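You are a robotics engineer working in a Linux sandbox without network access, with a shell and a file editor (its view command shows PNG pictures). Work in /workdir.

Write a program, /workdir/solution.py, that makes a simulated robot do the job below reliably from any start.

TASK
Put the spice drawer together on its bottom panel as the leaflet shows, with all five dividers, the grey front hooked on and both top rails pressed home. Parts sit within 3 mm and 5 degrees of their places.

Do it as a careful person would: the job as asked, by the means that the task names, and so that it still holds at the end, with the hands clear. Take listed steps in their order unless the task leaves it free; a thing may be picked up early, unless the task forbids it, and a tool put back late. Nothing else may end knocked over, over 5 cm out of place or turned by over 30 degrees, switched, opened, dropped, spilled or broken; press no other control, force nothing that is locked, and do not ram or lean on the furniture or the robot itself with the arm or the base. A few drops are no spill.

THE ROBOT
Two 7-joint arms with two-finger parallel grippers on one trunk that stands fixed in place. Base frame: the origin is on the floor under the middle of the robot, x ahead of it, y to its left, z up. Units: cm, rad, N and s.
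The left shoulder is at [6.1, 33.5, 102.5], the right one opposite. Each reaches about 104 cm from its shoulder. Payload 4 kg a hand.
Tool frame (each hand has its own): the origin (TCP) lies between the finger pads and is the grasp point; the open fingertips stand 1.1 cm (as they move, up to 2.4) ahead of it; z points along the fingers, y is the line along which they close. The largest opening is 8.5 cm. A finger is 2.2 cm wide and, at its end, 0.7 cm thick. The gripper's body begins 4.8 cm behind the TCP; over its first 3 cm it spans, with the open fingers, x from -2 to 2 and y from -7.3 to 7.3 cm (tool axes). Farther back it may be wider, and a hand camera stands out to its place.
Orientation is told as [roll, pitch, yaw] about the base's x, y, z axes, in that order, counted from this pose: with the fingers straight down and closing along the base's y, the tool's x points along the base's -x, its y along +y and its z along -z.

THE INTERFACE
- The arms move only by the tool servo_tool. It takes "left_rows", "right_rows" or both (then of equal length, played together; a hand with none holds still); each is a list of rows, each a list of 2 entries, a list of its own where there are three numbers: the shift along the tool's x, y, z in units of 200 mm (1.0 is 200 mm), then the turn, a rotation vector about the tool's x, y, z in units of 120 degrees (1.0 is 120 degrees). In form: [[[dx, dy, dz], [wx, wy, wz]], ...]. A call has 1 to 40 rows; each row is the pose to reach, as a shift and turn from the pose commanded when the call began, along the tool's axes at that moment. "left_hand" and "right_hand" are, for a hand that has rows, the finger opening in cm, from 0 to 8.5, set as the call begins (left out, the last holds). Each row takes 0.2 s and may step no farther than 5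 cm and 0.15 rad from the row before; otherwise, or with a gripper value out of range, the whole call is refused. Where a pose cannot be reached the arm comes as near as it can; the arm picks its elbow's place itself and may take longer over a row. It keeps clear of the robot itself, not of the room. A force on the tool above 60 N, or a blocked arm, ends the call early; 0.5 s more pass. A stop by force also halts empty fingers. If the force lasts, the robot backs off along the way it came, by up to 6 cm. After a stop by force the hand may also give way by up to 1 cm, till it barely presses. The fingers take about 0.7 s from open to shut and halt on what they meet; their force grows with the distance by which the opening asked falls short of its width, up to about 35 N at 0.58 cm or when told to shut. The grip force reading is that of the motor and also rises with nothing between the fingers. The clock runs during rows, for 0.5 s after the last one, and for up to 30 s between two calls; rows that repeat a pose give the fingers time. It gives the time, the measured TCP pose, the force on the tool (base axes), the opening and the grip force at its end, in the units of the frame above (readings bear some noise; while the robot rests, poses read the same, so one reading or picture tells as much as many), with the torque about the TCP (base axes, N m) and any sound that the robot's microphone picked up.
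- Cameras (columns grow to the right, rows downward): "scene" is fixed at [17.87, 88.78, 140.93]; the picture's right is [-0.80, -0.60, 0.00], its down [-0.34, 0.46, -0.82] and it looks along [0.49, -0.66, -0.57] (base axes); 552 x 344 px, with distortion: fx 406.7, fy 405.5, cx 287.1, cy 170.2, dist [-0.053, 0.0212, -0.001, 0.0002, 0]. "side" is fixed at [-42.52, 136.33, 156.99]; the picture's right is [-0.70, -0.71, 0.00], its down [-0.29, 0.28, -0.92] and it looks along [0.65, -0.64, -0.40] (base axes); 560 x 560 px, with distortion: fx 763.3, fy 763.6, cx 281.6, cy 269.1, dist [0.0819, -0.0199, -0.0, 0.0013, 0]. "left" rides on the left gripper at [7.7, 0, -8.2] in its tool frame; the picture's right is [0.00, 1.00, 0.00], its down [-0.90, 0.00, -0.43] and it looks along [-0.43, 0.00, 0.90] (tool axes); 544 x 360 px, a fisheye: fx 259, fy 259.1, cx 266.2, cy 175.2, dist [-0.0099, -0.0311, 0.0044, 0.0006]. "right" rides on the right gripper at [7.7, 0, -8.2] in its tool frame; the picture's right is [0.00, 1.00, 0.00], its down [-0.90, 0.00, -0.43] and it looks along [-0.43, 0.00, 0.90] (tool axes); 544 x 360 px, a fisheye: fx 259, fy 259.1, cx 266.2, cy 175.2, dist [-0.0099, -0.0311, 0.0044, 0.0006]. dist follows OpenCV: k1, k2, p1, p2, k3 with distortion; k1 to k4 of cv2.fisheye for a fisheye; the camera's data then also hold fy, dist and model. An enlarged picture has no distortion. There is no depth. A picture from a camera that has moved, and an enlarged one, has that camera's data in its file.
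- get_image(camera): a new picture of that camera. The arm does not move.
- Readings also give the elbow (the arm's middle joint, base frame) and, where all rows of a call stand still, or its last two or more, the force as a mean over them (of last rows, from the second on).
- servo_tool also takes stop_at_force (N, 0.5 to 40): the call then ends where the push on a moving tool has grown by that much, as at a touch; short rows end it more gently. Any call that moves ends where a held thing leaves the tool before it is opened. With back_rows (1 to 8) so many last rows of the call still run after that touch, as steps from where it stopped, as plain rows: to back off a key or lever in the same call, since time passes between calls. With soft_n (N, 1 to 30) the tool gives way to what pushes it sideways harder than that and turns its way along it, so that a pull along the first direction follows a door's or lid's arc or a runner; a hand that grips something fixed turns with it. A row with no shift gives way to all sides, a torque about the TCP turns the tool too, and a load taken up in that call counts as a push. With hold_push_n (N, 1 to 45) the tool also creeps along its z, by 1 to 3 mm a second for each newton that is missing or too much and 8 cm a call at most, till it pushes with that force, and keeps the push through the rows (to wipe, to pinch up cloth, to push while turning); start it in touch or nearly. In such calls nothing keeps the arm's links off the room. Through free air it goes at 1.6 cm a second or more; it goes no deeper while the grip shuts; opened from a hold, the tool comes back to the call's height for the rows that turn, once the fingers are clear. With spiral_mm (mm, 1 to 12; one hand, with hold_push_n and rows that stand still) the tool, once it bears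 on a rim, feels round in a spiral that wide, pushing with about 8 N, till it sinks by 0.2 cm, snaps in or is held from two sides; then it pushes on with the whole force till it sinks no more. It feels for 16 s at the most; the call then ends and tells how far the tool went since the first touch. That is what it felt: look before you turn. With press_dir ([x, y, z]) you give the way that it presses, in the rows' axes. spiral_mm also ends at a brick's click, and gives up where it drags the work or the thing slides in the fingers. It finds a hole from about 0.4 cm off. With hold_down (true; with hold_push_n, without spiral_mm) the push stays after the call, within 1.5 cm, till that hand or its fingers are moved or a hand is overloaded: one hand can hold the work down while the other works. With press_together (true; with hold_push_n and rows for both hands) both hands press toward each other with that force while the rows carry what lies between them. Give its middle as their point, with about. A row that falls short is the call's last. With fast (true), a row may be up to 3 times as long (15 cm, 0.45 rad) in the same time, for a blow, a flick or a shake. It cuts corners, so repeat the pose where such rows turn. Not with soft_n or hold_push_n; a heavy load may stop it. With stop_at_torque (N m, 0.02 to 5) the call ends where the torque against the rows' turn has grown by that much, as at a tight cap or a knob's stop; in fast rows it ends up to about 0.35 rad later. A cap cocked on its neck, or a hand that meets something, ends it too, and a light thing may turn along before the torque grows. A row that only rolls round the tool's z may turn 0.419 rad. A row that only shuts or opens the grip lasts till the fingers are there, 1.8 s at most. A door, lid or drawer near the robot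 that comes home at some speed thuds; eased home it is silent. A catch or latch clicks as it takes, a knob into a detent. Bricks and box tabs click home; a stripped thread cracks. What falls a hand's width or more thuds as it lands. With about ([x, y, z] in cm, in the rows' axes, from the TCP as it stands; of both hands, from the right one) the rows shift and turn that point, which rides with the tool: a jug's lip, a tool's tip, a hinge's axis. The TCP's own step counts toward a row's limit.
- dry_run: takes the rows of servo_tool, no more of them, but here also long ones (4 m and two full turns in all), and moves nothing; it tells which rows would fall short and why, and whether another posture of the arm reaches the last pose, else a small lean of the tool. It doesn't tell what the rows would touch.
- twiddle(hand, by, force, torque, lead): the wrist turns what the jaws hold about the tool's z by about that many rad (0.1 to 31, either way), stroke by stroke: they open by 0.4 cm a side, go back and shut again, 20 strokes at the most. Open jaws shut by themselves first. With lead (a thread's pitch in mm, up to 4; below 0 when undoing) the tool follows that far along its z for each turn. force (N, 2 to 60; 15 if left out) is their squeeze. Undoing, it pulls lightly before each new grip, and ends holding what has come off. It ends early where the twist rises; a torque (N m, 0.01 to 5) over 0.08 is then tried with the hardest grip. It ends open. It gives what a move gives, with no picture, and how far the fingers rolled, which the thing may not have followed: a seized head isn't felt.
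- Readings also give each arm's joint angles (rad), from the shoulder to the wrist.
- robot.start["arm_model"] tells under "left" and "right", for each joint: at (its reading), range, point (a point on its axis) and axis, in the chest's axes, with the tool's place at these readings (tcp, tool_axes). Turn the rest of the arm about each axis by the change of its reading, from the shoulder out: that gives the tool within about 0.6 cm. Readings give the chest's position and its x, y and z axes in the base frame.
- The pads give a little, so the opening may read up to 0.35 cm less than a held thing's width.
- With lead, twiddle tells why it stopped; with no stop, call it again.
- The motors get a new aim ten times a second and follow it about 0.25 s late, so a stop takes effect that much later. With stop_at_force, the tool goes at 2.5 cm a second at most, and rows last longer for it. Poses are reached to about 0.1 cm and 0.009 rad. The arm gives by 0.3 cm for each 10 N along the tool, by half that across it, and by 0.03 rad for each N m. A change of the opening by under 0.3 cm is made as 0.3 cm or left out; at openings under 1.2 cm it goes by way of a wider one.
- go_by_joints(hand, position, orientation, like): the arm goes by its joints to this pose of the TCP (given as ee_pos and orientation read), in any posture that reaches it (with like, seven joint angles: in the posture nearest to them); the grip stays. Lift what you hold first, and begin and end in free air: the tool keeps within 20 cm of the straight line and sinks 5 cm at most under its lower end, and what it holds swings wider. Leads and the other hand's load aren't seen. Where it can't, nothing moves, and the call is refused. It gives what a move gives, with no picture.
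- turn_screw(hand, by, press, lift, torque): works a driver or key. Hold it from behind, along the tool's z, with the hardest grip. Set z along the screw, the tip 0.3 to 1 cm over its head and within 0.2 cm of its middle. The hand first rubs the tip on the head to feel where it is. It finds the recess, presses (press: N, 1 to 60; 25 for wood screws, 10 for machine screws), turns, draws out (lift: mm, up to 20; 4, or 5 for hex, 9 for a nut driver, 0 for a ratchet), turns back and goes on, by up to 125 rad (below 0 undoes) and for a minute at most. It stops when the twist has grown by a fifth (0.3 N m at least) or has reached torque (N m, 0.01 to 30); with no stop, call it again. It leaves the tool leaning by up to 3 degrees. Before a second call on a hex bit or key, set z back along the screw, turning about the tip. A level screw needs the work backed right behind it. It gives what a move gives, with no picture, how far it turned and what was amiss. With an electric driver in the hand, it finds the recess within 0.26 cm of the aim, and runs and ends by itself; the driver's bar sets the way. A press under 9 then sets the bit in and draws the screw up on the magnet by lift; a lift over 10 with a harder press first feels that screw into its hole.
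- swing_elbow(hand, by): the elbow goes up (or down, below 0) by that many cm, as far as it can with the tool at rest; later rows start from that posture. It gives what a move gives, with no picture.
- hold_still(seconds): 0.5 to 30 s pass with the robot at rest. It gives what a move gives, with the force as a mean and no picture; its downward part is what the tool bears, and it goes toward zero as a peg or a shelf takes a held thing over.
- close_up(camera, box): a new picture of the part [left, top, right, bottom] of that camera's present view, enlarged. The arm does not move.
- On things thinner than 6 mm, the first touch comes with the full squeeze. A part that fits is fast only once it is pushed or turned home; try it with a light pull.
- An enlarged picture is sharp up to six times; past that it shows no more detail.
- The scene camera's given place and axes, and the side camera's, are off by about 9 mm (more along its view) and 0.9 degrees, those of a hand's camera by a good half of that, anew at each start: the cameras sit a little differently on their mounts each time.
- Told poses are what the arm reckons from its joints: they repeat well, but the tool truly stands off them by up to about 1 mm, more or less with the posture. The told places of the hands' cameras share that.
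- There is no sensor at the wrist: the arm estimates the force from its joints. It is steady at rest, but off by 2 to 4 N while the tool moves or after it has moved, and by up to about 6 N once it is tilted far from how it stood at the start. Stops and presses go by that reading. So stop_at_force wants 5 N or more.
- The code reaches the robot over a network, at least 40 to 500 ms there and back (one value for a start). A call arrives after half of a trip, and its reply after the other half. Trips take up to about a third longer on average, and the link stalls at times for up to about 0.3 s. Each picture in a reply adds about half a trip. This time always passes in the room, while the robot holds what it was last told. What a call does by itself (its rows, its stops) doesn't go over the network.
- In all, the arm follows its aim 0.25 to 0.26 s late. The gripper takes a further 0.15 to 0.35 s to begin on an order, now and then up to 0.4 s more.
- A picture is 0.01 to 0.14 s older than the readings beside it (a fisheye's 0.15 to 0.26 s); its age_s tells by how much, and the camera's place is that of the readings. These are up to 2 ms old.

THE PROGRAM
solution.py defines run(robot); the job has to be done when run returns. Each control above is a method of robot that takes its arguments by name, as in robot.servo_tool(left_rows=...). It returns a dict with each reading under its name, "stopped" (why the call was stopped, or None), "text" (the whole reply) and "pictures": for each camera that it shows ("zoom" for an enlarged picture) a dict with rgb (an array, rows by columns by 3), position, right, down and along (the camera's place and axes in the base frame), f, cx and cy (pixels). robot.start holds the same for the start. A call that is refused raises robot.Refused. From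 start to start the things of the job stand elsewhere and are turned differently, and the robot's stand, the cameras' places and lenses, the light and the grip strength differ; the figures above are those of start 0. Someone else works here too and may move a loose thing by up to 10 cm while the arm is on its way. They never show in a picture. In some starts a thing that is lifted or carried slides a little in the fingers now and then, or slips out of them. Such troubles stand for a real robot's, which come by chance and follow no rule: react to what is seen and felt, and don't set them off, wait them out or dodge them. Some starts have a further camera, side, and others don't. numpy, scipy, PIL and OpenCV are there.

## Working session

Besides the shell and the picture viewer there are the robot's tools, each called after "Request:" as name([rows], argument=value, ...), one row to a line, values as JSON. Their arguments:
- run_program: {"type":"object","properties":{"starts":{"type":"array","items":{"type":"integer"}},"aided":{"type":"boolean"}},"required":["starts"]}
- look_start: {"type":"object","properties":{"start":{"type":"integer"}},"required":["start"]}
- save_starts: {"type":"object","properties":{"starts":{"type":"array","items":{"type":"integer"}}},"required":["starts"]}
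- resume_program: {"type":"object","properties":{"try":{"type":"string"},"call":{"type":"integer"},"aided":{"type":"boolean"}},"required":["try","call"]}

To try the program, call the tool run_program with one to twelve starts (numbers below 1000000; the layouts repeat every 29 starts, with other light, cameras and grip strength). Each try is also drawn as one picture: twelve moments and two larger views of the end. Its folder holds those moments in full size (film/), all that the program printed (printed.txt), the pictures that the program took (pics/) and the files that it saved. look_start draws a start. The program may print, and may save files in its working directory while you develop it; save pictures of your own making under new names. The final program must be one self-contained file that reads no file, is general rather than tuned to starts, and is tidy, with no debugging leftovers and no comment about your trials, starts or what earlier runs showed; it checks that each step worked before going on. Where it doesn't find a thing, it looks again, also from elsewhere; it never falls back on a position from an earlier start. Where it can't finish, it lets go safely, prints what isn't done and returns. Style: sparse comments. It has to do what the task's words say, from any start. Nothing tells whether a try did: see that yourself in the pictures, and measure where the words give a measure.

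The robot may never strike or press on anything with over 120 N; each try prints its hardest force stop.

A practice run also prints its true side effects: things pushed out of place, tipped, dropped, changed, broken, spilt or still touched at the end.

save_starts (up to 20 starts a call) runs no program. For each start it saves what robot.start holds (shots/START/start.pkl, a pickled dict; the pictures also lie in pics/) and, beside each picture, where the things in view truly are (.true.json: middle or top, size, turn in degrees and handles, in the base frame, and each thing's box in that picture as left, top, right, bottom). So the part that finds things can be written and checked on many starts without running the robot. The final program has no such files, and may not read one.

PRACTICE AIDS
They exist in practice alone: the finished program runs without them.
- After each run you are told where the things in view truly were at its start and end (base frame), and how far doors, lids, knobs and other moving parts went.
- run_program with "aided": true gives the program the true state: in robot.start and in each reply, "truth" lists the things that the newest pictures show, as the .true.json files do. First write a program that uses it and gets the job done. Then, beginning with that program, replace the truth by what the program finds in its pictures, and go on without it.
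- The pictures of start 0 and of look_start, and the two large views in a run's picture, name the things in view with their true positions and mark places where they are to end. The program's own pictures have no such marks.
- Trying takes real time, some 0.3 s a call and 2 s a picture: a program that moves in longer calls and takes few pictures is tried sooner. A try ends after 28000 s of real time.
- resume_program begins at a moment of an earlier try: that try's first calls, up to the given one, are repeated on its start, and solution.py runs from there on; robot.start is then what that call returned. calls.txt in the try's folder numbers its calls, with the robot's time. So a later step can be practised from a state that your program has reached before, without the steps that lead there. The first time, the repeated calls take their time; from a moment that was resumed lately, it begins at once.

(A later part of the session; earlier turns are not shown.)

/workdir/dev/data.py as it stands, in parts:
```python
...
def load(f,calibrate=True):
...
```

View /workdir/start0/pics/000_scene.png

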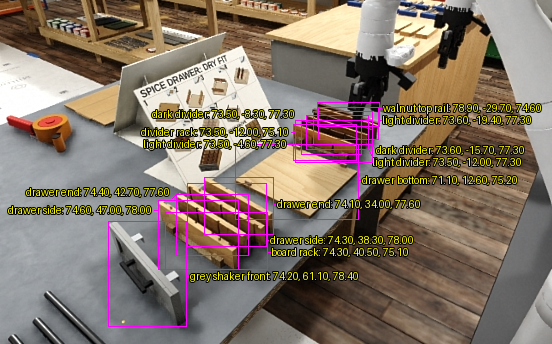

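```bash
cd /workdir; cut -c1-230 runs/011_start1/printed.txt | head -70; head -30 runs/011_start1/calls.txt | cut -c1-200
```

```text
calibrated left [-0.247  0.289 -0.392  0.007  0.     0.004] [64.22  19.557 73.997] -0.16920105493349963 [(0.9674254711843648, 138), (0.9672414794649676, 157), (0.9699761562062185, 158), (0.9802893601757879, 151)]
plan side left 0.0 (-1, 0.55, 0) [61.6 53.1 74.8] [ 0.   11.35  1.2 ] [np.float64(43.5), np.float64(44.2), np.float64(43.8), np.float64(44.0)]
  refined [ 0.019  0.024  0.    -0.     0.    -0.001] (0.9945204661408187, 90)
  down None: miss [-0.448  0.582 -0.157  1.489  3.001  0.828] F [-1.  -2.5  0.5] M [ 0.29 -0.27  0.23] w 3.04 gf 0.0 t 38.5 []
  shut: miss [ 0.652 -0.575 -0.304  1.489  3.001  0.828] F [-1.1 -1.6  0. ] M [ 0.24 -0.4   0.14] w 1.27 gf 28.5 t 41.0 []
  held [ 0.042  0.08  -0.022  0.001 -0.003  0.   ] (0.9712488215506361, 61)
  lifted: miss [ 0.109  0.003 -0.232  1.266  2.551  0.704] F [-0.3 -2.1 -3.8] M [ 0.34 -0.61  0.11] w 1.27 gf 28.5 t 43.3 []
  over: miss [-0.022  0.337 -0.147 -0.616  3.342 -1.108] F [-0.7 -1.9 -1.4] M [ 0.11 -0.44  0.04] w 1.27 gf 28.8 t 47.0 []
  sight base [ 0.015 -0.038 -0.006  0.    -0.     0.002] hold [ 0.002 -0.007  0.    -0.    -0.     0.001] (1.0, 61) (0.9883416309611485, 88)
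  sight base [-0.04  -0.039  0.015 -0.    -0.     0.002] hold [ 0.009  0.003 -0.016 -0.    -0.001 -0.002] (0.9972768643462698, 95) (0.9905001313540509, 93)
  yaw settled 9 [ 0.055 -0.6    0.408 -3.096  0.882  1.007]
  place settled 7 [ 0.088 -0.189  0.308 -3.096  0.882  1.007]
  hover: miss [-0.015 -0.19  -0.356  3.163  0.883  0.771] F [ 0.3 -2.1 -1.5] M [ 0.35 -0.27  0.11] w 1.27 gf 28.7 t 74.2 []
  probe 0.55 None [-0.013 -0.123  0.195 -3.099 -1.118  1.004]: miss [ 0.114 -0.123 -0.159  3.164 -1.117  0.778] F [ 0.  -2.8 -1.3] M [ 0.3  -0.24  0.21] w 1.27 gf 28.1 t 76.0 []
  probe 0.80 None [-0.504 -0.377  0.207 -4.796  0.888  0.06 ]: miss [ 0.435 -0.287  0.04   4.11   0.891  2.471] F [ 0.3 -2.6 -2.2] M [ 0.32 -0.52  0.17] w 1.27 gf 29.1 t 77.7 []
  probe 1.10 None [-0.49  -0.394  0.394 -4.801 -1.112  0.055]: miss [ 0.625 -0.304 -0.078  4.112 -1.109  2.481] F [ 1.  -3.  -1.5] M [ 0.46 -0.36  0.28] w 1.27 gf 28.0 t 79.5 []
  probe 1.40 None [-0.661 -0.222 -0.098 -3.098 -0.118  1.005]: miss [ 0.459 -0.221  0.408  3.163 -0.117  0.775] F [ 1.  -3.2 -0.7] M [ 0.5  -0.06  0.26] w 1.27 gf 28.7 t 81.2 []
  seat None [-0.981 -0.519 -0.192 -3.947  0.883  1.533]: miss [ 1.42  -0.469 -0.644  4.163  0.884  0.771] F [ 1.2 -3.6  1. ] M [ 0.51 -0.29  0.1 ] w 1.27 gf 29.3 t 82.3 []
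  pushed None [-2.62  -0.589 -0.866 -4.784  4.888  0.069]: miss [0. 0. 0. 0. 0. 0.] F [-5.4 -2.3 12.2] M [ 0.34 -0.14  0.13] w 1.27 gf 28.6 t 84.7 []
  truth [('drawer bottom', [64.3, 19.6, 75.2], -100.0, 0, [74.0, 76.4]), ('drawer side', [66.2, 30.7, 78.4], -100.0, 0, [75.2, 81.6])]
plan side left 0.0 (1, 0.55, 0) [62.  44.4 74.8] [  0.   -11.35   1.2 ] [np.float64(40.8), np.float64(41.6), np.float64(45.6), np.float64(45.9)]
  refined [ 0.043  0.004  0.     0.    -0.    -0.001] (0.9952370389805745, 90)
  down None: miss [ 0.493 -0.355  0.302  0.57  -3.994  3.988] F [-1.1 -2.7 -0.4] M [ 0.39 -0.43  0.08] w 3.16 gf 0.0 t 99.4 []
  shut: miss [ 0.512 -0.36   0.079  1.611 -3.997  2.281] F [-0.9 -2.8 -0.2] M [ 0.39 -0.51  0.09] w 1.27 gf 28.6 t 101.9 []
  held [-0.059 -0.069 -0.028 -0.002 -0.003  0.002] (0.9958813461433219, 61)
  lifted: miss [ 0.35  -0.655 -0.085  1.37  -3.397  1.939] F [-1.6 -2.5 -3.1] M [ 0.28 -0.66  0.04] w 1.27 gf 29.1 t 104.1 []
  over: miss [ 0.563 -0.034  0.015  3.021  0.459 -1.618] F [ 0.1 -0.8 -1.1] M [-0.04 -0.25  0.16] w 1.27 gf 28.7 t 108.2 []
  sight base [ 0.013  0.046 -0.035 -0.     0.    -0.006] hold [ 0.003 -0.015  0.01   0.    -0.     0.   ] (0.9890601281217547, 60) (0.9957870052688151, 168)
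      side [ 0.001 -0.    -0.    -0.    -0.     0.   ]
  sight base [ 0.006  0.034  0.004  0.    -0.    -0.003] hold [-0.012 -0.007 -0.011  0.     0.    -0.002] (0.9967748125402452, 94) (0.9957572480786328, 131)
      side [ 0.016 -0.001 -0.    -0.    -0.     0.001]
  yaw settled 1 [ 0.493  0.2   -0.582  0.425  1.471  0.964]
  place settled 15 [ 0.896  0.86   0.03   0.422 -0.529  0.964]
  hover: miss [ 0.601 -0.663  0.801  0.863 -1.473 -0.6  ] F [ 1.  -2.1 -1.4] M [ 0.26 -0.19  0.15] w 1.27 gf 28.6 t 137.1 []
  probe 0.55 None [0.724 0.038 0.118 0.425 1.471 0.964]: miss [ 0.782 -0.038  0.324  0.863 -1.473 -0.6  ] F [ 0.6 -3.5 -0.3] M [ 0.4  -0.21  0.14] w 1.27 gf 28.6 t 138.8 []
  probe 0.80 None [ 0.482 -0.349 -0.581 -0.43   1.471  2.445]: miss [ 0.21   0.311  0.795  0.902 -1.477 -2.309] F [ 0.8 -5.3 -1.7] M [ 0.39 -0.17  0.26] w 1.27 gf 28.4 t 140.4 []
  probe 1.10 None [ 0.972 -0.371 -0.28  -2.138  1.473  0.405]: miss [ 0.787  0.223  0.795 -1.618 -1.473 -1.456] F [ 0.1 -5.5 -0.9] M [ 0.06 -0.25  0.07] w 1.27 gf 28.9 t 142.1 []
  probe 1.40 None [ 0.472  0.284 -0.668 -1.285 -0.528  0.923]: miss [ 0.054 -0.379  0.818 -0.616  0.526 -1.458] F [-0.1 -2.9 -1.4] M [ 0.31 -0.14  0.1 ] w 1.27 gf 28.3 t 143.9 []
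  seat None [ 0.982  0.271  0.032 -1.285 -0.528  0.923]: miss [ 1.635 -0.371 -0.795 -0.616  0.526 -1.458] F [-0.2 -1.9  1.8] M [ 0.16 -0.02  0.13] w 1.27 gf 29.0 t 144.9 []
  pushed None [ 2.126 -0.002 -0.151 -0.43  -3.529  3.443]: miss [0. 0. 0. 0. 0. 0.] F [-6.1 -0.3 11.7] M [ 0.15 -0.3   0.16] w 1.27 gf 28.5 t 147.4 []
  truth [('drawer bottom', [64.4, 19.6, 75.2], -100.0, 0, [74.0, 76.4]), ('drawer side', [66.3, 30.8, 78.4], -100.0, 0, [75.2, 81.6]), ('drawer side', [62.5, 8.4, 78.4], 80.0, 0, [75.2, 81.6])]
plan end left 0.12 (1, 0.55, 0) [61.8 48.8 74.8] [-10.9   0.    1.2] [np.float64(41.9), np.float64(42.7), np.float64(50.8), np.float64(51.9)]
  refined [ 0.004 -0.024  0.    -0.    -0.    -0.002] (1.0, 73)
  down None: miss [ 0.093  0.422  0.057  6.866 -1.984  3.498] F [ 0.3 -2.3 -0.7] M [ 0.39 -0.34  0.1 ] w 3.04 gf 0.0 t 163.6 []
  shut: miss [ 0.263  0.122 -0.191  1.953 -9.     0.086] F [ 2.4 -2.4 -0.9] M [ 0.19 -0.05  0.17] w 1.2 gf 28.6 t 165.8 []
  held [ 0.049 -0.071 -0.021 -0.001 -0.01   0.001] (0.9946615288563658, 52)
  lifted: miss [ 0.618  0.117 -0.32   1.66  -7.65   0.073] F [ 0.8 -1.8 -2.7] M [ 0.26 -0.39  0.1 ] w 1.2 gf 29.2 t 168.1 []
  over: miss [-0.048  0.767  0.068  1.151  0.382  1.477] F [ 1.5 -2.  -2. ] M [ 0.01  0.09 -0.18] w 1.2 gf 29.1 t 173.3 []
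  sight base [ 0.206  0.066  0.037 -0.    -0.     0.007] hold [-0.004  0.004 -0.    -0.    -0.     0.   ] (0.9980643267489344, 52) (0.963125636698535, 211)
      side [ 0.025 -0.01  -0.     0.    -0.     0.002]
      side [ 0.002 -0.009  0.     0.    -0.    -0.001]
  sight base [-0.044  0.068  0.034 -0.     0.    -0.003] hold [-0.007 -0.014 -0.006  0.     0.001 -0.001] (0.9811555893785102, 73) (0.9718318748156013, 275)
      side [ 0.026 -0.01  -0.     0.    -0.     0.002]
      side [ 0.01  -0.008  0.     0.    -0.    -0.001]
  yaw settled 1 [ 0.098  0.073  0.374 -3.22  -2.13   1.187]
  place settled 0 [ 0.098  0.073  0.374 -3.22  -2.13   1.187]
  hover: miss [ 0.164 -0.246 -0.318 -2.148  2.13  -2.677] F [ 2.3 -1.5 -1.7] M [ 0.01  0.03 -0.2 ] w 1.2 gf 28.9 t 178.2 []
  probe 0.55 None [ 0.118 -0.108  0.561 -3.223 -0.13   1.189]: miss [ 0.38  -0.066 -0.422 -2.151  0.13  -2.678] F [ 1.8 -0.8 -0.1] M [ 0.08  0.13 -0.09] w 1.2 gf 28.8 t 180.0 []
  probe 0.80 None [ 0.294  0.092  0.474 -3.223 -2.128 -0.813]: miss [ 0.385 -0.28  -0.302 -3.18   2.13  -0.963] F [ 1.8 -1.8 -1.3] M [ 0.21  0.17 -0.06] w 1.2 gf 28.8 t 181.7 []
  probe 1.10 None [ 0.426 -0.088  0.474 -3.223 -2.128 -0.813]: miss [ 0.498 -0.1   -0.234 -3.18   2.13  -0.963] F [ 1.2 -2.1 -1.2] M [ 0.09  0.16 -0.14] w 1.2 gf 29.1 t 183.3 []
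  probe 1.40 None [ 0.392  0.109  0.774 -3.223 -2.128 -0.813]: miss [ 0.624 -0.297 -0.508 -3.18   2.13  -0.963] F [ 2.  -2.1 -2. ] M [ 0.03  0.28 -0.15] w 1.2 gf 28.4 t 185.1 []
  seat None [ 0.229 -0.018 -0.327 -1.509 -2.129  0.218]: miss [ 0.689 -0.067 -0.936 -1.18   2.129 -0.965] F [ 2.2 -2.1 -0.1] M [ 0.28  0.24 -0.05] w 1.2 gf 29.0 t 189.2 []
  pushed None [ 0.311  0.097 -0.427 -1.509 -2.129  0.218]: miss [0. 0. 0. 0. 0. 0.] F [-0.3  4.5 14. ] M [ 0.1   0.4  -0.19] w 1.2 gf 29.0 t 191.7 []
  truth [('drawer bottom', [64.4, 19.6, 75.2], -100.0, 0, [74.0, 76.4]), ('drawer side', [66.3, 30.8, 78.4], -100.0, 0, [75.2, 81.6]), ('drawer end', [53.7, 21.5, 78.0], -10.0, 0, [75.2, 80.8]), ('drawer side', [62.5, 8.4, 78.4], 
plan end left 3.04 (-1, 0.4, -2.5) [62.2 40.1 74.8] [10.9  0.   1.2] [np.float64(47.0), np.float64(48.0), np.float64(71.3), np.float64(72.3)]
  refined [-0.007  0.039  0.    -0.     0.    -0.001] (0.9994254149038253, 71)
  down None: miss [ 0.054  0.436 -0.194  1.699  1.011  5.433] F [-0.4 -1.8 -0.1] M [ 0.15 -0.34  0.1 ] w 3.04 gf 0.0 t 208.3 []
  shut: miss [ 0.054  0.131 -0.411  0.089  1.005  4.513] F [-0.1 -1.5  0.2] M [ 0.12 -0.37  0.14] w 1.2 gf 28.5 t 210.7 []
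  held [-0.04   0.091 -0.05   0.001 -0.001  0.001] (1.0, 38)
  lifted: miss [-0.074 -0.143 -0.031 -0.256  0.855  4.619] F [-0.8 -2.2 -1.8] M [ 0.13 -0.4   0.05] w 1.2 gf 28.8 t 213.2 []
1 6.5 s servo_tool
2 8.4 s servo_tool
3 15.1 s servo_tool
4 16.6 s servo_tool
5 17.1 s get_image
6 20.3 s servo_tool
7 20.7 s get_image
8 26.8 s servo_tool
9 27.1 s get_image
10 30.6 s servo_tool
11 30.9 s get_image
12 34.4 s servo_tool
13 34.8 s get_image
14 36.2 s servo_tool
15 38.5 s servo_tool
16 41.0 s servo_tool
17 41.4 s get_image
18 43.3 s servo_tool
19 47.0 s servo_tool
20 47.4 s get_image
21 49.0 s servo_tool
22 49.4 s get_image
23 50.0 s close_up
24 51.7 s servo_tool
25 53.1 s servo_tool
26 54.7 s servo_tool
27 56.2 s servo_tool
28 57.8 s servo_tool
29 59.2 s servo_tool
30 60.7 s servo_tool
```

```bash
cd /workdir; cut -c1-230 runs/012_start1/printed.txt | head -120; python3 - <<'E'
import pickle
d=pickle.load(open('shots/1/start.pkl','rb'))
print(list(d)); print(d['text'][:1500])
print({k:{a:(b if a!='rgb' else b.shape) for a,b in v.items()} for k,v in d['pictures'].items()})
print(d['arm_model']['left'])
E
```

```text
['stopped', 'text', 't', 'left_ee_pos', 'left_orientation', 'left_ft_force', 'left_torque', 'left_grip_width', 'left_gripper_force', 'left_joint angles', 'left_elbow', 'right_ee_pos', 'right_orientation', 'right_ft_force', 'right_
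['drawer bottom', 'drawer side', 'drawer end', 'dark divider', 'drawer side', 'drawer end', 'dark divider', 'light divider', 'light divider', 'light divider', 'grey shaker front', 'walnut top rail', 'walnut top rail', 'drawer leaf
plan front left 0.13 (1, 0.55, 0) [63.31 63.6  74.  ] [-13.45   0.     0.25] [np.float64(50.7), np.float64(51.7), np.float64(49.0), np.float64(49.4)]
  refined [ 0.013  0.032  0.     0.     0.    -0.003] (0.9808016159918496, 106)
  down None: miss [-0.279  0.27  -0.405  3.179  3.007  2.953] F [ 0.1 -1.7 -0.1] M [ 0.25 -0.19  0.07] w 3.6 gf 0.1 t 566.9 []
  shut: miss [-0.122  0.27  -0.661  4.227  3.003  1.249] F [ 0.4 -1.2  0.6] M [ 0.21 -0.31  0.  ] w 1.79 gf 29.0 t 569.4 []
  held [ 0.021 -0.095 -0.084 -0.002  0.003  0.004] (0.9237097548140328, 72)
  lifted: miss [ 0.258  0.25  -0.34   3.593  2.553  1.062] F [-0.1 -1.2 -2.4] M [ 0.14 -0.47 -0.06] w 1.79 gf 29.4 t 571.7 []
  over: miss [-0.187  0.029  0.505 -4.151 -2.67  -0.082] F [ 2.2 -2.2 -3.3] M [ 0.17  0.32 -0.2 ] w 1.79 gf 28.5 t 578.6 []
  sight base [ 0.07   0.082  0.056 -0.    -0.     0.005] hold [-0.006  0.02   0.003 -0.     0.    -0.001] (0.9541385891765866, 72) (0.9480608291750855, 553)
      side [-0.011 -0.026  0.     0.    -0.    -0.   ]
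      side [ 0.017 -0.016 -0.     0.     0.     0.001]
      end [-0.008 -0.009 -0.     0.    -0.    -0.   ]
      end [-0.015 -0.011  0.     0.     0.     0.001]
      dark [ 0.007 -0.007  0.     0.     0.    -0.   ]
      dark [-0.006  0.004 -0.    -0.     0.    -0.   ]
      light [ 0.005 -0.011  0.     0.     0.     0.   ]
      light [ 0.012 -0.017  0.     0.     0.     0.   ]
      light [ 0.003 -0.009  0.     0.     0.     0.001]
  sight base [-0.047  0.01  -0.037 -0.     0.     0.001] hold [-0.001  0.007 -0.003  0.     0.    -0.001] (0.9657146175957505, 71) (0.9451843388860984, 535)
      side [-0.008 -0.03   0.     0.     0.    -0.   ]
      side [ 0.018 -0.017 -0.     0.     0.     0.001]
      end [-0.013 -0.005 -0.     0.    -0.     0.   ]
      end [-0.008 -0.013  0.     0.     0.     0.001]
      dark [-0.003 -0.013 -0.     0.     0.    -0.001]
      dark [-0.007 -0.004 -0.     0.     0.    -0.001]
      light [ 0.018 -0.014  0.     0.     0.     0.001]
      light [ 0.015 -0.02   0.     0.     0.     0.   ]
      light [-0.007 -0.006  0.    -0.     0.     0.001]
  sight base [-0.004 -0.021  0.028 -0.    -0.    -0.002] hold [-0.016 -0.01  -0.014  0.     0.    -0.001] (0.9604095968910499, 118) (0.9449206434447222, 558)
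      side [-0.022 -0.024  0.    -0.    -0.    -0.002]
      side [ 0.018 -0.017 -0.     0.     0.     0.001]
      end [-0.02  -0.014 -0.     0.     0.    -0.001]
      end [ 0.003 -0.019  0.     0.     0.     0.001]
      dark [-0.01  -0.021 -0.     0.     0.    -0.   ]
      dark [-0.007 -0.    -0.     0.     0.    -0.001]
      light [ 0.013 -0.019  0.     0.     0.     0.001]
      light [ 0.019 -0.029  0.     0.     0.     0.001]
      light [-0.027 -0.017  0.     0.     0.     0.002]
  yaw settled 2 [-0.849 -0.267  0.734 -2.792 -0.157  0.803]
  place settled 4 [-0.08  -0.048  0.034 -2.794 -0.155 -1.197]
  hover: miss [-0.049  0.034 -0.07  -3.005  0.164 -0.452] F [ 1.5 -1.  -4.7] M [-0.07  0.14 -0.16] w 1.79 gf 28.7 t 594.5 []
  probe 0.55 None [ 0.216  0.003 -0.067 -2.794 -0.155 -1.197]: miss [ 0.15  -0.017  0.171 -3.005  0.164 -0.452] F [ 0.9 -0.9 -2.6] M [ 0.02  0.   -0.08] w 1.79 gf 28.8 t 596.2 []
  probe 0.80 None [ 0.086  0.198  0.533 -2.792 -0.157  0.803]: miss [ 0.353 -0.199 -0.408 -1.952  0.161 -2.152] F [ 1.  -0.9 -3.1] M [ 0.01  0.02 -0.02] w 1.79 gf 28.4 t 598.0 []
  probe 1.10 None [ 0.071  0.297  3.133 -2.792 -0.157  0.803]: miss [ 1.708 -0.305 -2.627 -1.952  0.161 -2.152] F [-0.1 -0.4  3.2] M [ 0.1  -0.03  0.1 ] w 1.79 gf 28.8 t 599.6 []
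  sight base [ 0.029  0.03   0.004 -0.    -0.     0.001] hold [-0.008  0.005 -0.003  0.     0.     0.001] (0.9400044814729441, 118) (0.9485543297287782, 553)
      side [-0.023 -0.025  0.    -0.    -0.    -0.002]
      side [ 0.017 -0.016 -0.     0.     0.     0.001]
      end [-0.015 -0.007 -0.     0.     0.    -0.001]
      end [ 0.001 -0.019  0.     0.     0.     0.002]
      dark [-0.017 -0.019 -0.     0.     0.    -0.   ]
      dark [-0.008 -0.001 -0.     0.     0.    -0.001]
      light [ 0.02  -0.018  0.     0.     0.     0.002]
      light [ 0.025 -0.027  0.     0.     0.     0.001]
      light [-0.032 -0.02   0.     0.     0.     0.002]
  yaw settled 0 [ 0.168 -0.233  0.56  -2.81   0.336 -0.506]
  place settled 1 [ 0.037 -0.038  0.26  -2.809  0.334  1.494]
  hover: miss [ 0.167  0.052 -0.203 -1.501  0.137 -2.084] F [ 1.4 -1.3 -3.1] M [ 0.08  0.24 -0.08] w 1.79 gf 28.9 t 604.6 []
  probe 0.55 None [ 0.251 -0.103  0.16  -2.809  0.334  1.494]: miss [ 0.297  0.117 -0.005 -1.501  0.137 -2.084] F [ 1.8 -0.6 -3.8] M [-0.02  0.32 -0.1 ] w 1.79 gf 28.9 t 606.3 []
  probe 0.80 None [-0.242 -0.187  0.26  -2.809  0.334  1.494]: miss [-0.069  0.202 -0.35  -1.501  0.137 -2.084] F [ 1.4 -0.2 -3.9] M [-0.12  0.14 -0.15] w 1.79 gf 28.5 t 608.0 []
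  probe 1.10 None [-0.141 -0.17   2.86  -2.809  0.334  1.494]: miss [ 1.384  0.179 -2.508 -1.501  0.137 -2.084] F [-0.1  0.4  2.6] M [-0.04  0.23 -0.13] w 1.79 gf 28.6 t 609.7 []
  sight base [ 0.006 -0.004  0.008 -0.    -0.    -0.   ] hold [-0.001 -0.002  0.001  0.     0.     0.   ] (0.947449402698385, 118) (0.9562483070428681, 548)
      side [-0.025 -0.025  0.     0.    -0.    -0.001]
      side [ 0.017 -0.017 -0.     0.     0.     0.001]
      end [-0.014 -0.01  -0.     0.     0.    -0.001]
      end [ 0.005 -0.026  0.     0.     0.     0.002]
      dark [-0.014 -0.016 -0.     0.     0.    -0.001]
      dark [-0.009  0.    -0.     0.     0.    -0.001]
      light [ 0.022 -0.017  0.     0.     0.     0.002]
      light [ 0.03  -0.027  0.     0.     0.     0.001]
      light [-0.046 -0.017  0.    -0.     0.     0.002]
  yaw settled 0 [-0.172 -0.333 -0.089 -2.913  0.731 -0.05 ]
  place settled 5 [-0.124 -0.02   0.111 -2.913  0.731 -0.05 ]
  hover: miss [-0.047  0.02  -0.159 -2.258 -0.276 -0.892] F [ 1.3 -1.5 -3.1] M [0.11 0.03 0.  ] w 1.79 gf 29.0 t 621.0 []
  probe 0.55 None [ 0.169  0.638 -0.29  -2.913  0.731 -0.05 ]: miss [-0.011 -0.638  0.336 -2.258 -0.276 -0.892] F [ 2.2 -1.3 -2.5] M [ 0.27  0.22 -0.1 ] w 1.79 gf 28.3 t 622.7 []
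  probe 0.80 None [-0.37   0.412  0.609 -1.212  0.724  1.003]: miss [ 0.005 -0.242 -0.714 -0.258 -0.277 -0.892] F [ 2.1 -2.6 -3.2] M [ 0.26 -0.09  0.  ] w 1.79 gf 28.6 t 624.4 []
  probe 1.10 None [-0.271  0.273  0.21  -2.912  0.729  1.95 ]: miss [-0.122 -0.258 -0.323 -1.204 -0.279 -2.592] F [ 1.9 -1.5 -3.9] M [ 0.08  0.15 -0.09] w 1.79 gf 29.1 t 626.1 []
  probe 1.40 None [-0.093  0.391  0.01  -2.913  0.731 -0.05 ]: miss [-0.075 -0.391 -0.058 -2.258 -0.276 -0.892] F [ 0.9 -1.4 -2.7] M [ 0.16 -0.07  0.  ] w 1.79 gf 28.7 t 627.8 []
  seat None [-0.177  1.053 -1.191 -1.212  0.724  1.003]: miss [ 0.01  -0.884 -0.357 -0.258 -0.277 -0.892] F [ 1.8 -1.1 -3. ] M [ 0.1   0.17 -0.06] w 1.79 gf 29.0 t 629.1 []
  pushed None [-0.256  1.497 -1.593  4.736  0.684 -0.311]: miss [0. 0. 0. 0. 0. 0.] F [ 0.4 -1.6  6.8] M [ 0.06 -0.07  0.12] w 1.79 gf 29.1 t 631.5 []
  truth [('drawer bottom', [64.7, 19.5, 75.2], -100.0, 0, [74.0, 76.4]), ('drawer side', [66.7, 30.7, 78.4], -100.0, 0, [75.2, 81.6]), ('drawer end', [54.0, 21.3, 78.0], -10.0, 1, [75.2, 80.8]), ('dark divider', [64.1, 15.9, 77.7]
plan rail left 0.02 (1, 0.55, 0) [ 60.5 -18.9  74. ] [  0.   -11.35   6.8 ] [np.float64(64.6), np.float64(64.9), np.float64(46.2), np.float64(46.5)]
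  refined [ 0.02  -0.053  0.     0.    -0.    -0.004] (1.0, 70)
  down None: miss [ 0.159 -0.322  0.29  -4.852 -3.988 -3.532] F [ 0.8 -2.7  0.8] M [ 0.26 -0.27  0.2 ] w 3.16 gf 0.0 t 651.0 []
  shut: miss [-0.025 -0.525  0.412 -9.02  -4.012  3.296] F [ 0.4 -3.8 -0.8] M [ 0.35 -0.49  0.38] w 1.27 gf 29.1 t 653.5 []
  held [ 0.012 -0.07   0.048  0.006 -0.004  0.009] (0.9909892045405002, 50)
  lifted: miss [ 0.309 -0.104 -0.046 -7.667 -3.41   2.802] F [-0.5 -1.6 -1.8] M [ 0.26 -0.36  0.09] w 1.27 gf 28.4 t 655.8 []
  over: miss [ 0.237 -0.184  0.832 -2.546 -1.538 -3.355] F [ 1.2 -1.   0.1] M [ 0.04 -0.15  0.16] w 1.27 gf 28.9 t 659.0 []
  sight base [ 0.185 -0.131 -0.045 -0.     0.    -0.002] hold [ 0.005  0.014  0.001 -0.    -0.    -0.001] (0.975101457294459, 50) (0.9346707120829787, 478)
      side [-0.025 -0.025  0.     0.    -0.    -0.001]
      side [ 0.029 -0.017 -0.     0.     0.     0.001]
      end [-0.015 -0.013 -0.     0.     0.    -0.001]
      end [ 0.01  -0.013  0.    -0.     0.     0.001]
      dark [-0.003 -0.004 -0.     0.     0.    -0.   ]
      dark [ 0.004  0.001 -0.     0.     0.    -0.001]
      light [ 0.015 -0.016 -0.     0.     0.     0.001]
      light [ 0.026 -0.027  0.     0.     0.     0.001]
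      light [-0.055 -0.023  0.    -0.     0.     0.002]
      front [-0.016 -0.01  -0.     0.     0.    -0.001]
  sight base [-0.029  0.032  0.011  0.     0.    -0.001] hold [-0.015 -0.004 -0.008  0.     0.    -0.003] (0.9712852722479103, 70) (0.958693121492109, 497)
      side [-0.025 -0.044  0.     0.    -0.    -0.003]
      side [ 0.034 -0.022 -0.     0.     0.     0.001]
      end [-0.015 -0.013 -0.     0.     0.    -0.001]
      end [ 0.006 -0.011 -0.    -0.     0.    -0.001]
      dark [ 0.     0.006 -0.    -0.     0.     0.   ]
      dark [ 0.004  0.016 -0.    -0.     0.    -0.001]
      light [ 0.009 -0.01  -0.     0.     0.     0.002]
      light [ 0.024 -0.03   0.     0.     0.     0.002]
      light [-0.055 -0.031  0.    -0.     0.     0.003]
      front [-0.016 -0.01  -0.     0.     0.    -0.001]
  yaw settled 3 [ 0.321  0.801 -0.451 -0.222  0.79  -1.001]
  place settled 5 [-0.016 -0.172 -0.451 -0.222  0.79  -1.001]
  hover: miss [-0.248  0.169  0.379 -0.711 -0.796  0.734] F [ 0.8 -2.4 -0.5] M [ 0.36 -0.34  0.1 ] w 1.27 gf 28.7 t 674.6 []
  probe 0.50 None [ 0.246  0.131 -0.353  1.487  0.787  0.037]: miss [ 0.027 -0.08   0.427  1.289 -0.795  0.734] F [ 0.  -2.7  0.7] M [ 0.35 -0.37  0.27] w 1.27 gf 29.5 t 676.3 []
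  probe 0.70 None [ 0.524  0.281 -0.653  1.487  0.787  0.037]: miss [ 0.108 -0.234  0.826  1.289 -0.795  0.734] F [-0.5 -2.3 -0.2] M [ 0.21 -0.37  0.18] w 1.27 gf 29.4 t 678.0 []
  probe 0.90 None [ 0.558  0.03  -0.251 -0.222  0.79  -1.001]: miss [ 0.346 -0.035  0.504 -0.711 -0.796  0.734] F [-0.5 -2.3  0.6] M [ 0.16 -0.38  0.23] w 1.27 gf 28.7 t 679.7 []
  seat None [ 0.614  0.035  0.962 -0.224 -1.211 -0.003]: miss [ 1.75  -0.014 -1.802 -0.191  1.212 -0.103] F [-2.6 -0.8  5.1] M [ 0.13 -0.27  0.09] w 1.27 gf 29.0 t 681.0 []
  pushed None [ 0.786 -0.059  0.876 -1.075 -3.212  1.473]: miss [0. 0. 0. 0. 0. 0.] F [-4.6 -0.1  9.8] M [ 0.17 -0.21  0.12] w 1.27 gf 28.4 t 683.5 []
  truth [('drawer bottom', [64.7, 19.5, 75.2], -100.0, 0, [74.0, 76.4]), ('drawer side', [66.6, 30.7, 78.4], -100.0, 0, [75.2, 81.6]), ('drawer end', [54.0, 21.3, 78.0], -10.0, 1, [75.2, 80.8]), ('dark divider', [64.1, 15.9, 77.7]
press stretch 55.56522449011512
['stopped', 'text', 't', 'left_ee_pos', 'left_orientation', 'left_ft_force', 'left_torque', 'left_grip_width', 'left_gripper_force', 'left_joint angles', 'left_elbow', 'right_ee_pos', 'right_orientation', 'right_ft_force', 'right_torque', 'right_grip_width', 'right_gripper_force', 'right_joint angles', 'right_elbow', 'chest position', 'chest axes', 'pictures', 'arm_model']
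t: 0.0
left_ee_pos: [52.56, 13.95, 102.37]
left_orientation: [-0.002, 0.0, 0.002]
left_ft_force: [0.0, 0.0, 0.0]
left_torque: [0.0, 0.0, 0.0]
left_grip_width: 8.52
left_gripper_force: 0.1
left_joint angles: [-0.017, 0.583, -0.73, 1.278, 0.379, 1.419, 2.457]
left_elbow: [28.8, 34.09, 137.81]
right_ee_pos: [48.91, -23.73, 99.04]
right_orientation: [0.0, -0.002, 0.0]
right_ft_force: [0.0, 0.0, 0.0]
right_torque: [0.0, 0.0, 0.0]
right_grip_width: 8.52
right_gripper_force: 0.1
right_joint angles: [-0.422, 0.548, -1.004, 1.578, 0.478, 1.279, 2.489]
right_elbow: [25.19, -42.61, 138.69]
chest position: [0.0, 0.02, 102.48]
chest axes: [[1.0, -0.0002, 0.0], [0.0002, 1.0, 0.0], [0.0, 0.0, 1.0]]
{'scene': {'position': array([ 16.16,  74.43, 160.29]), 'right': array([-0.7105, -0.7037,  0.    ]), 'down': array([-0.5567,  0.5621, -0.6117]), 'along': array([ 0.4305, -0.4346, -0.7911]), 'f': 428.3, 'cx': 287.1, 'cy': 170.2, 'fy': 427.0, 'dist': array([-0.053 ,  0.0212, -0.001 ,  0.0002,  0.    ]), 'model': 'radial', 'age_s': 0.041, 'rgb': (344, 552, 3)}, 'right': {'position': array([ 41.2 , -23.75, 107.23]), 'right': array([-0.0016,  1.    , -0.001 ]), 'down': array([0.9017, 0.002 , 0.4323]), 'along': array([ 4.323e-01, -3.000e-04, -9.017e-01]), 'f': 259.0, 'cx': 266.2, 'cy': 175.2, 'fy': 259.1, 'dist': array([-0.0099, -0.0311,  0.0044,  0.0006]), 'model': 'fisheye', 'age_s': 0.24, 'rgb': (360, 544, 3)}, 'left': {'position': array([ 44.84,  13.96, 110.53]), 'right': array([-0.0019,  1.    , -0.0016]), 'down': array([0.9027, 0.0025, 0.4303]), 'along': array([ 4.303e-01, -6.000e-04, -9.027e-01]), 'f': 259.0, 'cx': 266.2, 'cy': 175.2, 'fy': 259.1, 'dist': array([-0.0099, -0.0311,  0.0044,  0.0006]), 'model': 'fisheye', 'age_s': 0.23, 'rgb': (360, 544, 3)}, 'side': {'position': array([  7.57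, -63.12, 119.9 ]), 'right': array([ 0.7341, -0.679 ,  0.    ]), 'down': array([-0.2626, -0.2839, -0.9222]), 'along': array([ 0.6262,  0.677 , -0.3867]), 'f': 606.4, 'cx': 281.6, 'cy': 269.1, 'fy': 606.7, 'dist': array([ 0.0819, -0.0199, -0.    ,  0.0013,  0.    ]), 'model': 'radial', 'age_s': 0.037, 'rgb': (560, 560, 3)}}
{'at': [-0.01815, 0.58311, -0.72902, 1.27688, 0.37926, 1.41808, 2.4576], 'range': [[-3.05433, 3.05433], [-2.19911, 2.19911], [-3.05433, 3.05433], [0.03491, 2.53073], [-3.05433, 3.05433], [-2.04204, 2.04204], [-3.05433, 3.05433]], 'point': [[6.0, 33.0, -12.84], [5.99, 33.54, 0.0], [17.56, 34.39, 17.56], [28.8, 34.12, 35.36], [44.44, 20.63, 32.44], [52.55, 14.01, 30.84], [52.54, 13.98, 14.09]], 'axis': [[0.0, 0.0, -1.0], [-0.0182, 0.9998, 0.0], [0.5506, 0.01, 0.8347], [0.5424, 0.7558, -0.3668], [0.7669, -0.6237, -0.1512], [0.6309, 0.7759, -0.0009], [0.0001, -0.0012, -1.0]], 'slides': [False, False, False, False, False, False, False], 'tcp': [52.54, 13.96, -0.11], 'tool_axes': [[-1.0, -0.0012, -0.0001], [-0.0012, 1.0, -0.0012], [0.0001, -0.0012, -1.0]]}
```

```bash
cd /workdir; cut -c1-250 runs/012_start1/printed.txt | sed -n '120,200p' | grep -v '^      '; cat runs/010_start0/printed.txt | cut -c1-250 | head -30; python3 - <<'E'
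import json,glob,collections
for s in range(29):
    things={}
    for f in sorted(glob.glob(f'shots/{s}/pics/*.true.json')):
        for t in json.load(open(f))['things']:
            things[(t['name'],tuple(t['centre']))]=t
    c=collections.Counter(k[0] for k in things)
    need={'drawer bottom':1,'drawer side':2,'drawer end':2,'dark divider':2,'light divider':3,'walnut top rail':2,'grey shaker front':1}
    print(s,{k:v-c[k] for k,v in need.items() if c[k]!=v},[ (t['name'],t['centre'],t['size'],t['yaw']) for t in things.values() if 'leaflet' in t['name']], [k for k in c if k not in need and 'rack' not in k and 'leaflet' not in k])
E
```

```text
press stretch 55.56522449011512
  press 10 None [ 0.132 -0.003 -0.014]: miss [0. 0. 0. 0. 0. 0.] F [-5.4  1.3 10.3] M [-0.14 -0.43 -0.08] w 0.0 gf 19.6 t 699.4 []
[]
  press 20 None [ 0.142 -0.013 -0.024]: miss [0. 0. 0. 0. 0. 0.] F [-7.   1.8 19.8] M [-0.13 -0.39 -0.08] w 0.0 gf 18.9 t 702.3 []
[]
  press 30 None [ 0.172 -0.033 -0.034]: miss [0. 0. 0. 0. 0. 0.] F [-10.2   3.4  29.8] M [-0.04 -0.27 -0.06] w 0.0 gf 19.0 t 705.2 []
[]
  press 45 None [ 0.222 -0.083 -0.054]: miss [0. 0. 0. 0. 0. 0.] F [-13.6   5.4  44.5] M [ 0.08  0.14 -0.08] w 0.0 gf 19.4 t 708.0 ['heard: snap']
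['heard: snap']
[('walnut top rail', [62.9, 8.3, 81.5], -100.0, 0, [80.8, 82.1]), ('walnut top rail', [62.4, -28.2, 74.6], -116.0, 0, [74.0, 75.3])]
press stretch 71.01064559685241
  press 10 None [-0.033 -0.013 -0.071]: miss [0. 0. 0. 0. 0. 0.] F [-3.4  0.7 10.2] M [ 0.11 -0.09  0.14] w 0.0 gf 19.3 t 717.0 []
[]
  press 20 None [-0.013 -0.043 -0.071]: miss [0. 0. 0. 0. 0. 0.] F [-7.   2.1 20. ] M [0.19 0.03 0.18] w 0.0 gf 19.2 t 719.9 []
[]
  press 30 None [ 0.047 -0.043 -0.091]: miss [0. 0. 0. 0. 0. 0.] F [-9.5  3.  29.1] M [0.21 0.15 0.18] w 0.0 gf 19.5 t 722.8 []
[]
  press 45 None [ 0.117 -0.103 -0.081]: miss [0. 0. 0. 0. 0. 0.] F [-15.1   5.4  44.8] M [0.35 0.4  0.21] w 0.0 gf 18.8 t 725.6 []
[]
[('walnut top rail', [63.0, 8.2, 81.5], -100.0, 0, [80.8, 82.1]), ('walnut top rail', [62.4, -28.2, 74.6], -116.0, 0, [74.0, 75.3])]
plan rail left 0.23 (1, 0.7, 0) [ 62.4 -28.2  74. ] [ 0.   11.35  6.8 ] [np.float64(64.4), np.float64(64.4), np.float64(40.4), np.float64(40.7)]
  refined [ 0.034 -0.023 -0.     0.    -0.     0.011] (0.977984366708239, 64)
  down None: miss [ 0.182  0.938  0.064 -1.421  4.001 -0.681] F [ 0.4 -1.8 -1.2] M [ 0.15 -0.42  0.24] w 3.08 gf 0.1 t 739.7 []
  shut: miss [ 0.025  0.805  0.325 -1.421  4.001 -0.681] F [ 0.3 -1.8 -1.3] M [ 0.12 -0.45  0.25] w 1.27 gf 29.1 t 742.0 []
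  held [ 0.009 -0.056  0.004  0.002  0.003  0.001] (0.9987247417490722, 48)
  lifted: miss [ 0.391  0.308  0.144 -1.208  3.401 -0.579] F [ 1.5 -1.8 -2.1] M [ 0.1  -0.34  0.13] w 1.27 gf 28.9 t 744.4 []
  over: miss [-0.273  0.442 -0.556 -1.915  1.045 -5.983] F [-0.1 -1.9 -0.7] M [ 0.46 -0.41  0.33] w 1.27 gf 28.7 t 751.6 []
  sight base [ 0.189 -0.046  0.     0.     0.     0.008] hold [ 0.003  0.015 -0.002 -0.    -0.    -0.   ] (0.9723864837523616, 49) (0.9719206059425739, 490)
  sight base [-0.006  0.003 -0.005 -0.     0.     0.001] hold [-0.011 -0.012 -0.008  0.     0.001 -0.001] (0.9861077378949716, 69) (0.9727321385669988, 511)
  yaw settled 0 [ 0.054 -0.489  0.258 -3.931 -0.884  0.135]
  place settled 7 [-0.049 -0.194  0.541 -3.945  1.116  0.141]
  hover: miss [ 0.312  0.212 -0.445 -1.524 -0.842 -3.517] F [ 1.6 -2.  -0.5] M [ 0.34 -0.27  0.05] w 1.27 gf 28.2 t 765.6 []
  probe 0.50 None [-0.298 -0.554  0.141 -3.944  1.122 -1.859]: miss [-0.137  0.555 -0.299 -2.818 -0.852 -1.992] F [ 1.  -2.  -0.2] M [ 0.2  -0.18  0.22] w 1.27 gf 29.2 t 767.4 []
  probe 0.70 None [ 0.301 -0.153 -0.442 -3.932 -0.881 -0.865]: miss [-0.109  0.16   0.509 -2.168  1.153 -2.739] F [ 1.7 -1.8  1.2] M [ 0.28 -0.19  0.15] w 1.27 gf 28.6 t 769.1 []
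  probe 0.90 None [-0.163 -0.111  0.542 -3.945  1.116  0.141]: miss [ 0.225  0.129 -0.519 -1.524 -0.842 -3.517] F [ 1.2 -2.1  1. ] M [ 0.32 -0.06  0.17] w 1.27 gf 28.7 t 770.8 []
  seat None [ 0.604 -0.686  1.091 -2.388 -4.873 -0.579]: miss [ 1.98   0.747 -1.65  -0.812  5.146 -1.952] F [ 1.1 -2.   2.9] M [ 0.41 -0.13  0.14] w 1.27 gf 29.0 t 772.1 []
  pushed None [ 0.324 -0.355 -0.083 -2.381 -7.868 -2.586]: miss [0. 0. 0. 0. 0. 0.] F [-2.  -3.1  9.2] M [ 0.6  -0.3   0.32] w 1.27 gf 29.0 t 774.6 ['heard: snap']
  truth [('drawer bottom', [64.9, 19.4, 75.2], -100.0, 0, [74.0, 76.4]), ('drawer side', [66.7, 30.6, 78.4], -99.0, 0, [75.2, 81.6]), ('drawer end', [54.1, 21.2, 78.0], -10.0, 1, [75.2, 80.8]), ('dark divider', [64.3, 15.8, 77.7], -100.0, 0, [75.2, 8
press stretch 54.21522906004494
  press 10 None [ 0.068 -0.072 -0.038]: miss [0. 0. 0. 0. 0. 0.] F [-3.7  0.2 10.7] M [-0.02 -0.21  0.02] w 0.0 gf 18.8 t 789.8 []
[]
  press 20 None [ 0.088 -0.082 -0.038]: miss [0. 0. 0. 0. 0. 0.] F [-6.4  0.4 19.2] M [ 0.01 -0.13  0.03] w 0.0 gf 18.6 t 792.6 []
[]
  press 30 None [ 0.108 -0.082 -0.048]: miss [0. 0. 0. 0. 0. 0.] F [-7.3  0.7 30.4] M [0.01 0.01 0.  ] w 0.0 gf 19.6 t 795.5 []
[]
  press 45 None [ 0.128 -0.062 -0.028]: miss [0. 0. 0. 0. 0. 0.] F [-12.    1.5  45.6] M [ 0.    0.18 -0.02] w 0.0 gf 19.0 t 798.4 []
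[]
[('walnut top rail', [63.0, 8.2, 81.5], -100.0, 0, [80.8, 82.1]), ('walnut top rail', [66.8, 30.6, 81.5], -99.0, 0, [80.8, 82.1])]
press stretch 69.98498777730558
  press 10 None [-0.073  0.014 -0.031]: miss [0. 0. 0. 0. 0. 0.] F [-3.  -1.6 10. ] M [ 0.25 -0.17  0.05] w 0.0 gf 18.9 t 808.4 []
[]
  press 20 None [-0.043  0.014 -0.031]: miss [0. 0. 0. 0. 0. 0.] F [-6.6 -1.4 19.9] M [ 0.3  -0.04  0.08] w 0.0 gf 19.2 t 811.3 []
[]
  press 30 None [ 0.017 -0.016 -0.041]: miss [0. 0. 0. 0. 0. 0.] F [-10.5  -1.   29.6] M [0.29 0.15 0.04] w 0.0 gf 19.0 t 814.2 []
[]
  press 45 None [ 0.097  0.014 -0.051]: miss [0. 0. 0. 0. 0. 0.] F [-14.4   0.4  44.9] M [0.19 0.48 0.09] w 0.0 gf 19.0 t 817.1 []
[]
[('walnut top rail', [63.1, 8.2, 81.5], -100.0, 0, [80.8, 82.1]), ('walnut top rail', [66.9, 30.6, 81.5], -100.0, 0, [80.8, 82.1])]
<class 'list'>
[[ 1.     0.017  0.    71.1  ]
 [-0.017  1.     0.    12.6  ]
 [ 0.     0.     1.    74.   ]
 [ 0.     0.     0.     1.   ]]
[[ 0.9   -0.001  0.437 67.13 ]
 [-0.001 -1.     0.001 12.59 ]
 [ 0.437 -0.002 -0.9   86.01 ]
 [ 0.     0.     0.     1.   ]] [ 0.689  0.754  0.48   1.564 -0.333  0.475 -0.129]
[ WARN:0@7.018] global loadsave.cpp:1063 imwrite_ Unsupported depth image for selected encoder is fallbacked to CV_8U.
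stopped in row 6 (left hand): the force on the tool changed by as much as was asked; the commanded pose now lies on the row's line, as far along as the tool got [71.05 12.61 76.27] [0.1 0.4 1.7]
None [64.45 12.56 76.22] [ 1.9 -0.6 12.6] t: 16.8
left_ee_pos: [64.45, 12.56, 76.22]
left_orientation: [0.01, 0.008, 3.141]
left_ft_force: [1.9, -0.6, 12.6]
left_torque: [0.19, 0.26, 0.01]
left_grip_width: 8.6
left_gripper_force: 1.7
left_joint angles: [0.492, 1.023, 0.346, 1.169, -0.361, 0.995, -0.106]
left_elbow: [38.01, 16.49, 124.19]
right_ee_pos: [47.43, -26.39, 102.38]
right_orientation: [0.002, 0.0, 0.002]
right_ft_force: [-0.5, -0.5, -1.7]
right_torque: [0.08, -0.17, -0.03]
right_grip_width: 8.52
right_gripper_force: 0.1
right_joint angles: [-0.639, 0.665, -1.398, 1.56, 0.656, 1.473, 2.354]
right_elbow: [25.79, -49.01, 136.01]
left joints allow a turn about the tool's z of: [3.84, -3.316]
chest position: [-0.03, -0.0, 102.48]
0 {} [] []
1 {} [] ['maple clamping caul']
2 {} [] ['maple clamping caul']
3 {} [] ['maple clamping caul']
4 {} [] []
5 {} [] []
6 {} [] []
7 {} [] ['maple clamping caul']
8 {} [('drawer leaflet', [86.1, 10.7, 87.3], [42.0, 19.3, 26.5], -91.0)] []
9 {} [('drawer leaflet', [93.7, 23.3, 87.3], [42.0, 19.3, 26.5], -86.0)] []
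10 {} [] []
11 {} [] []
12 {} [] []
13 {} [] ['maple clamping caul']
14 {} [] ['maple clamping caul']
15 {} [] ['maple clamping caul']
16 {} [] ['maple clamping caul']
17 {} [] ['maple clamping caul']
18 {} [] []
19 {} [] []
20 {} [('drawer leaflet', [87.0, 2.8, 87.3], [42.0, 19.3, 26.5], -85.0)] []
21 {} [('drawer leaflet', [88.2, 11.5, 87.3], [42.0, 19.3, 26.5], -90.0)] []
22 {} [] ['maple clamping caul']
23 {} [] []
24 {} [] []
25 {} [] []
26 {} [('drawer leaflet', [86.2, 25.9, 87.3], [42.0, 19.3, 26.5], -82.0)] []
27 {} [] []
28 {} [] []
```

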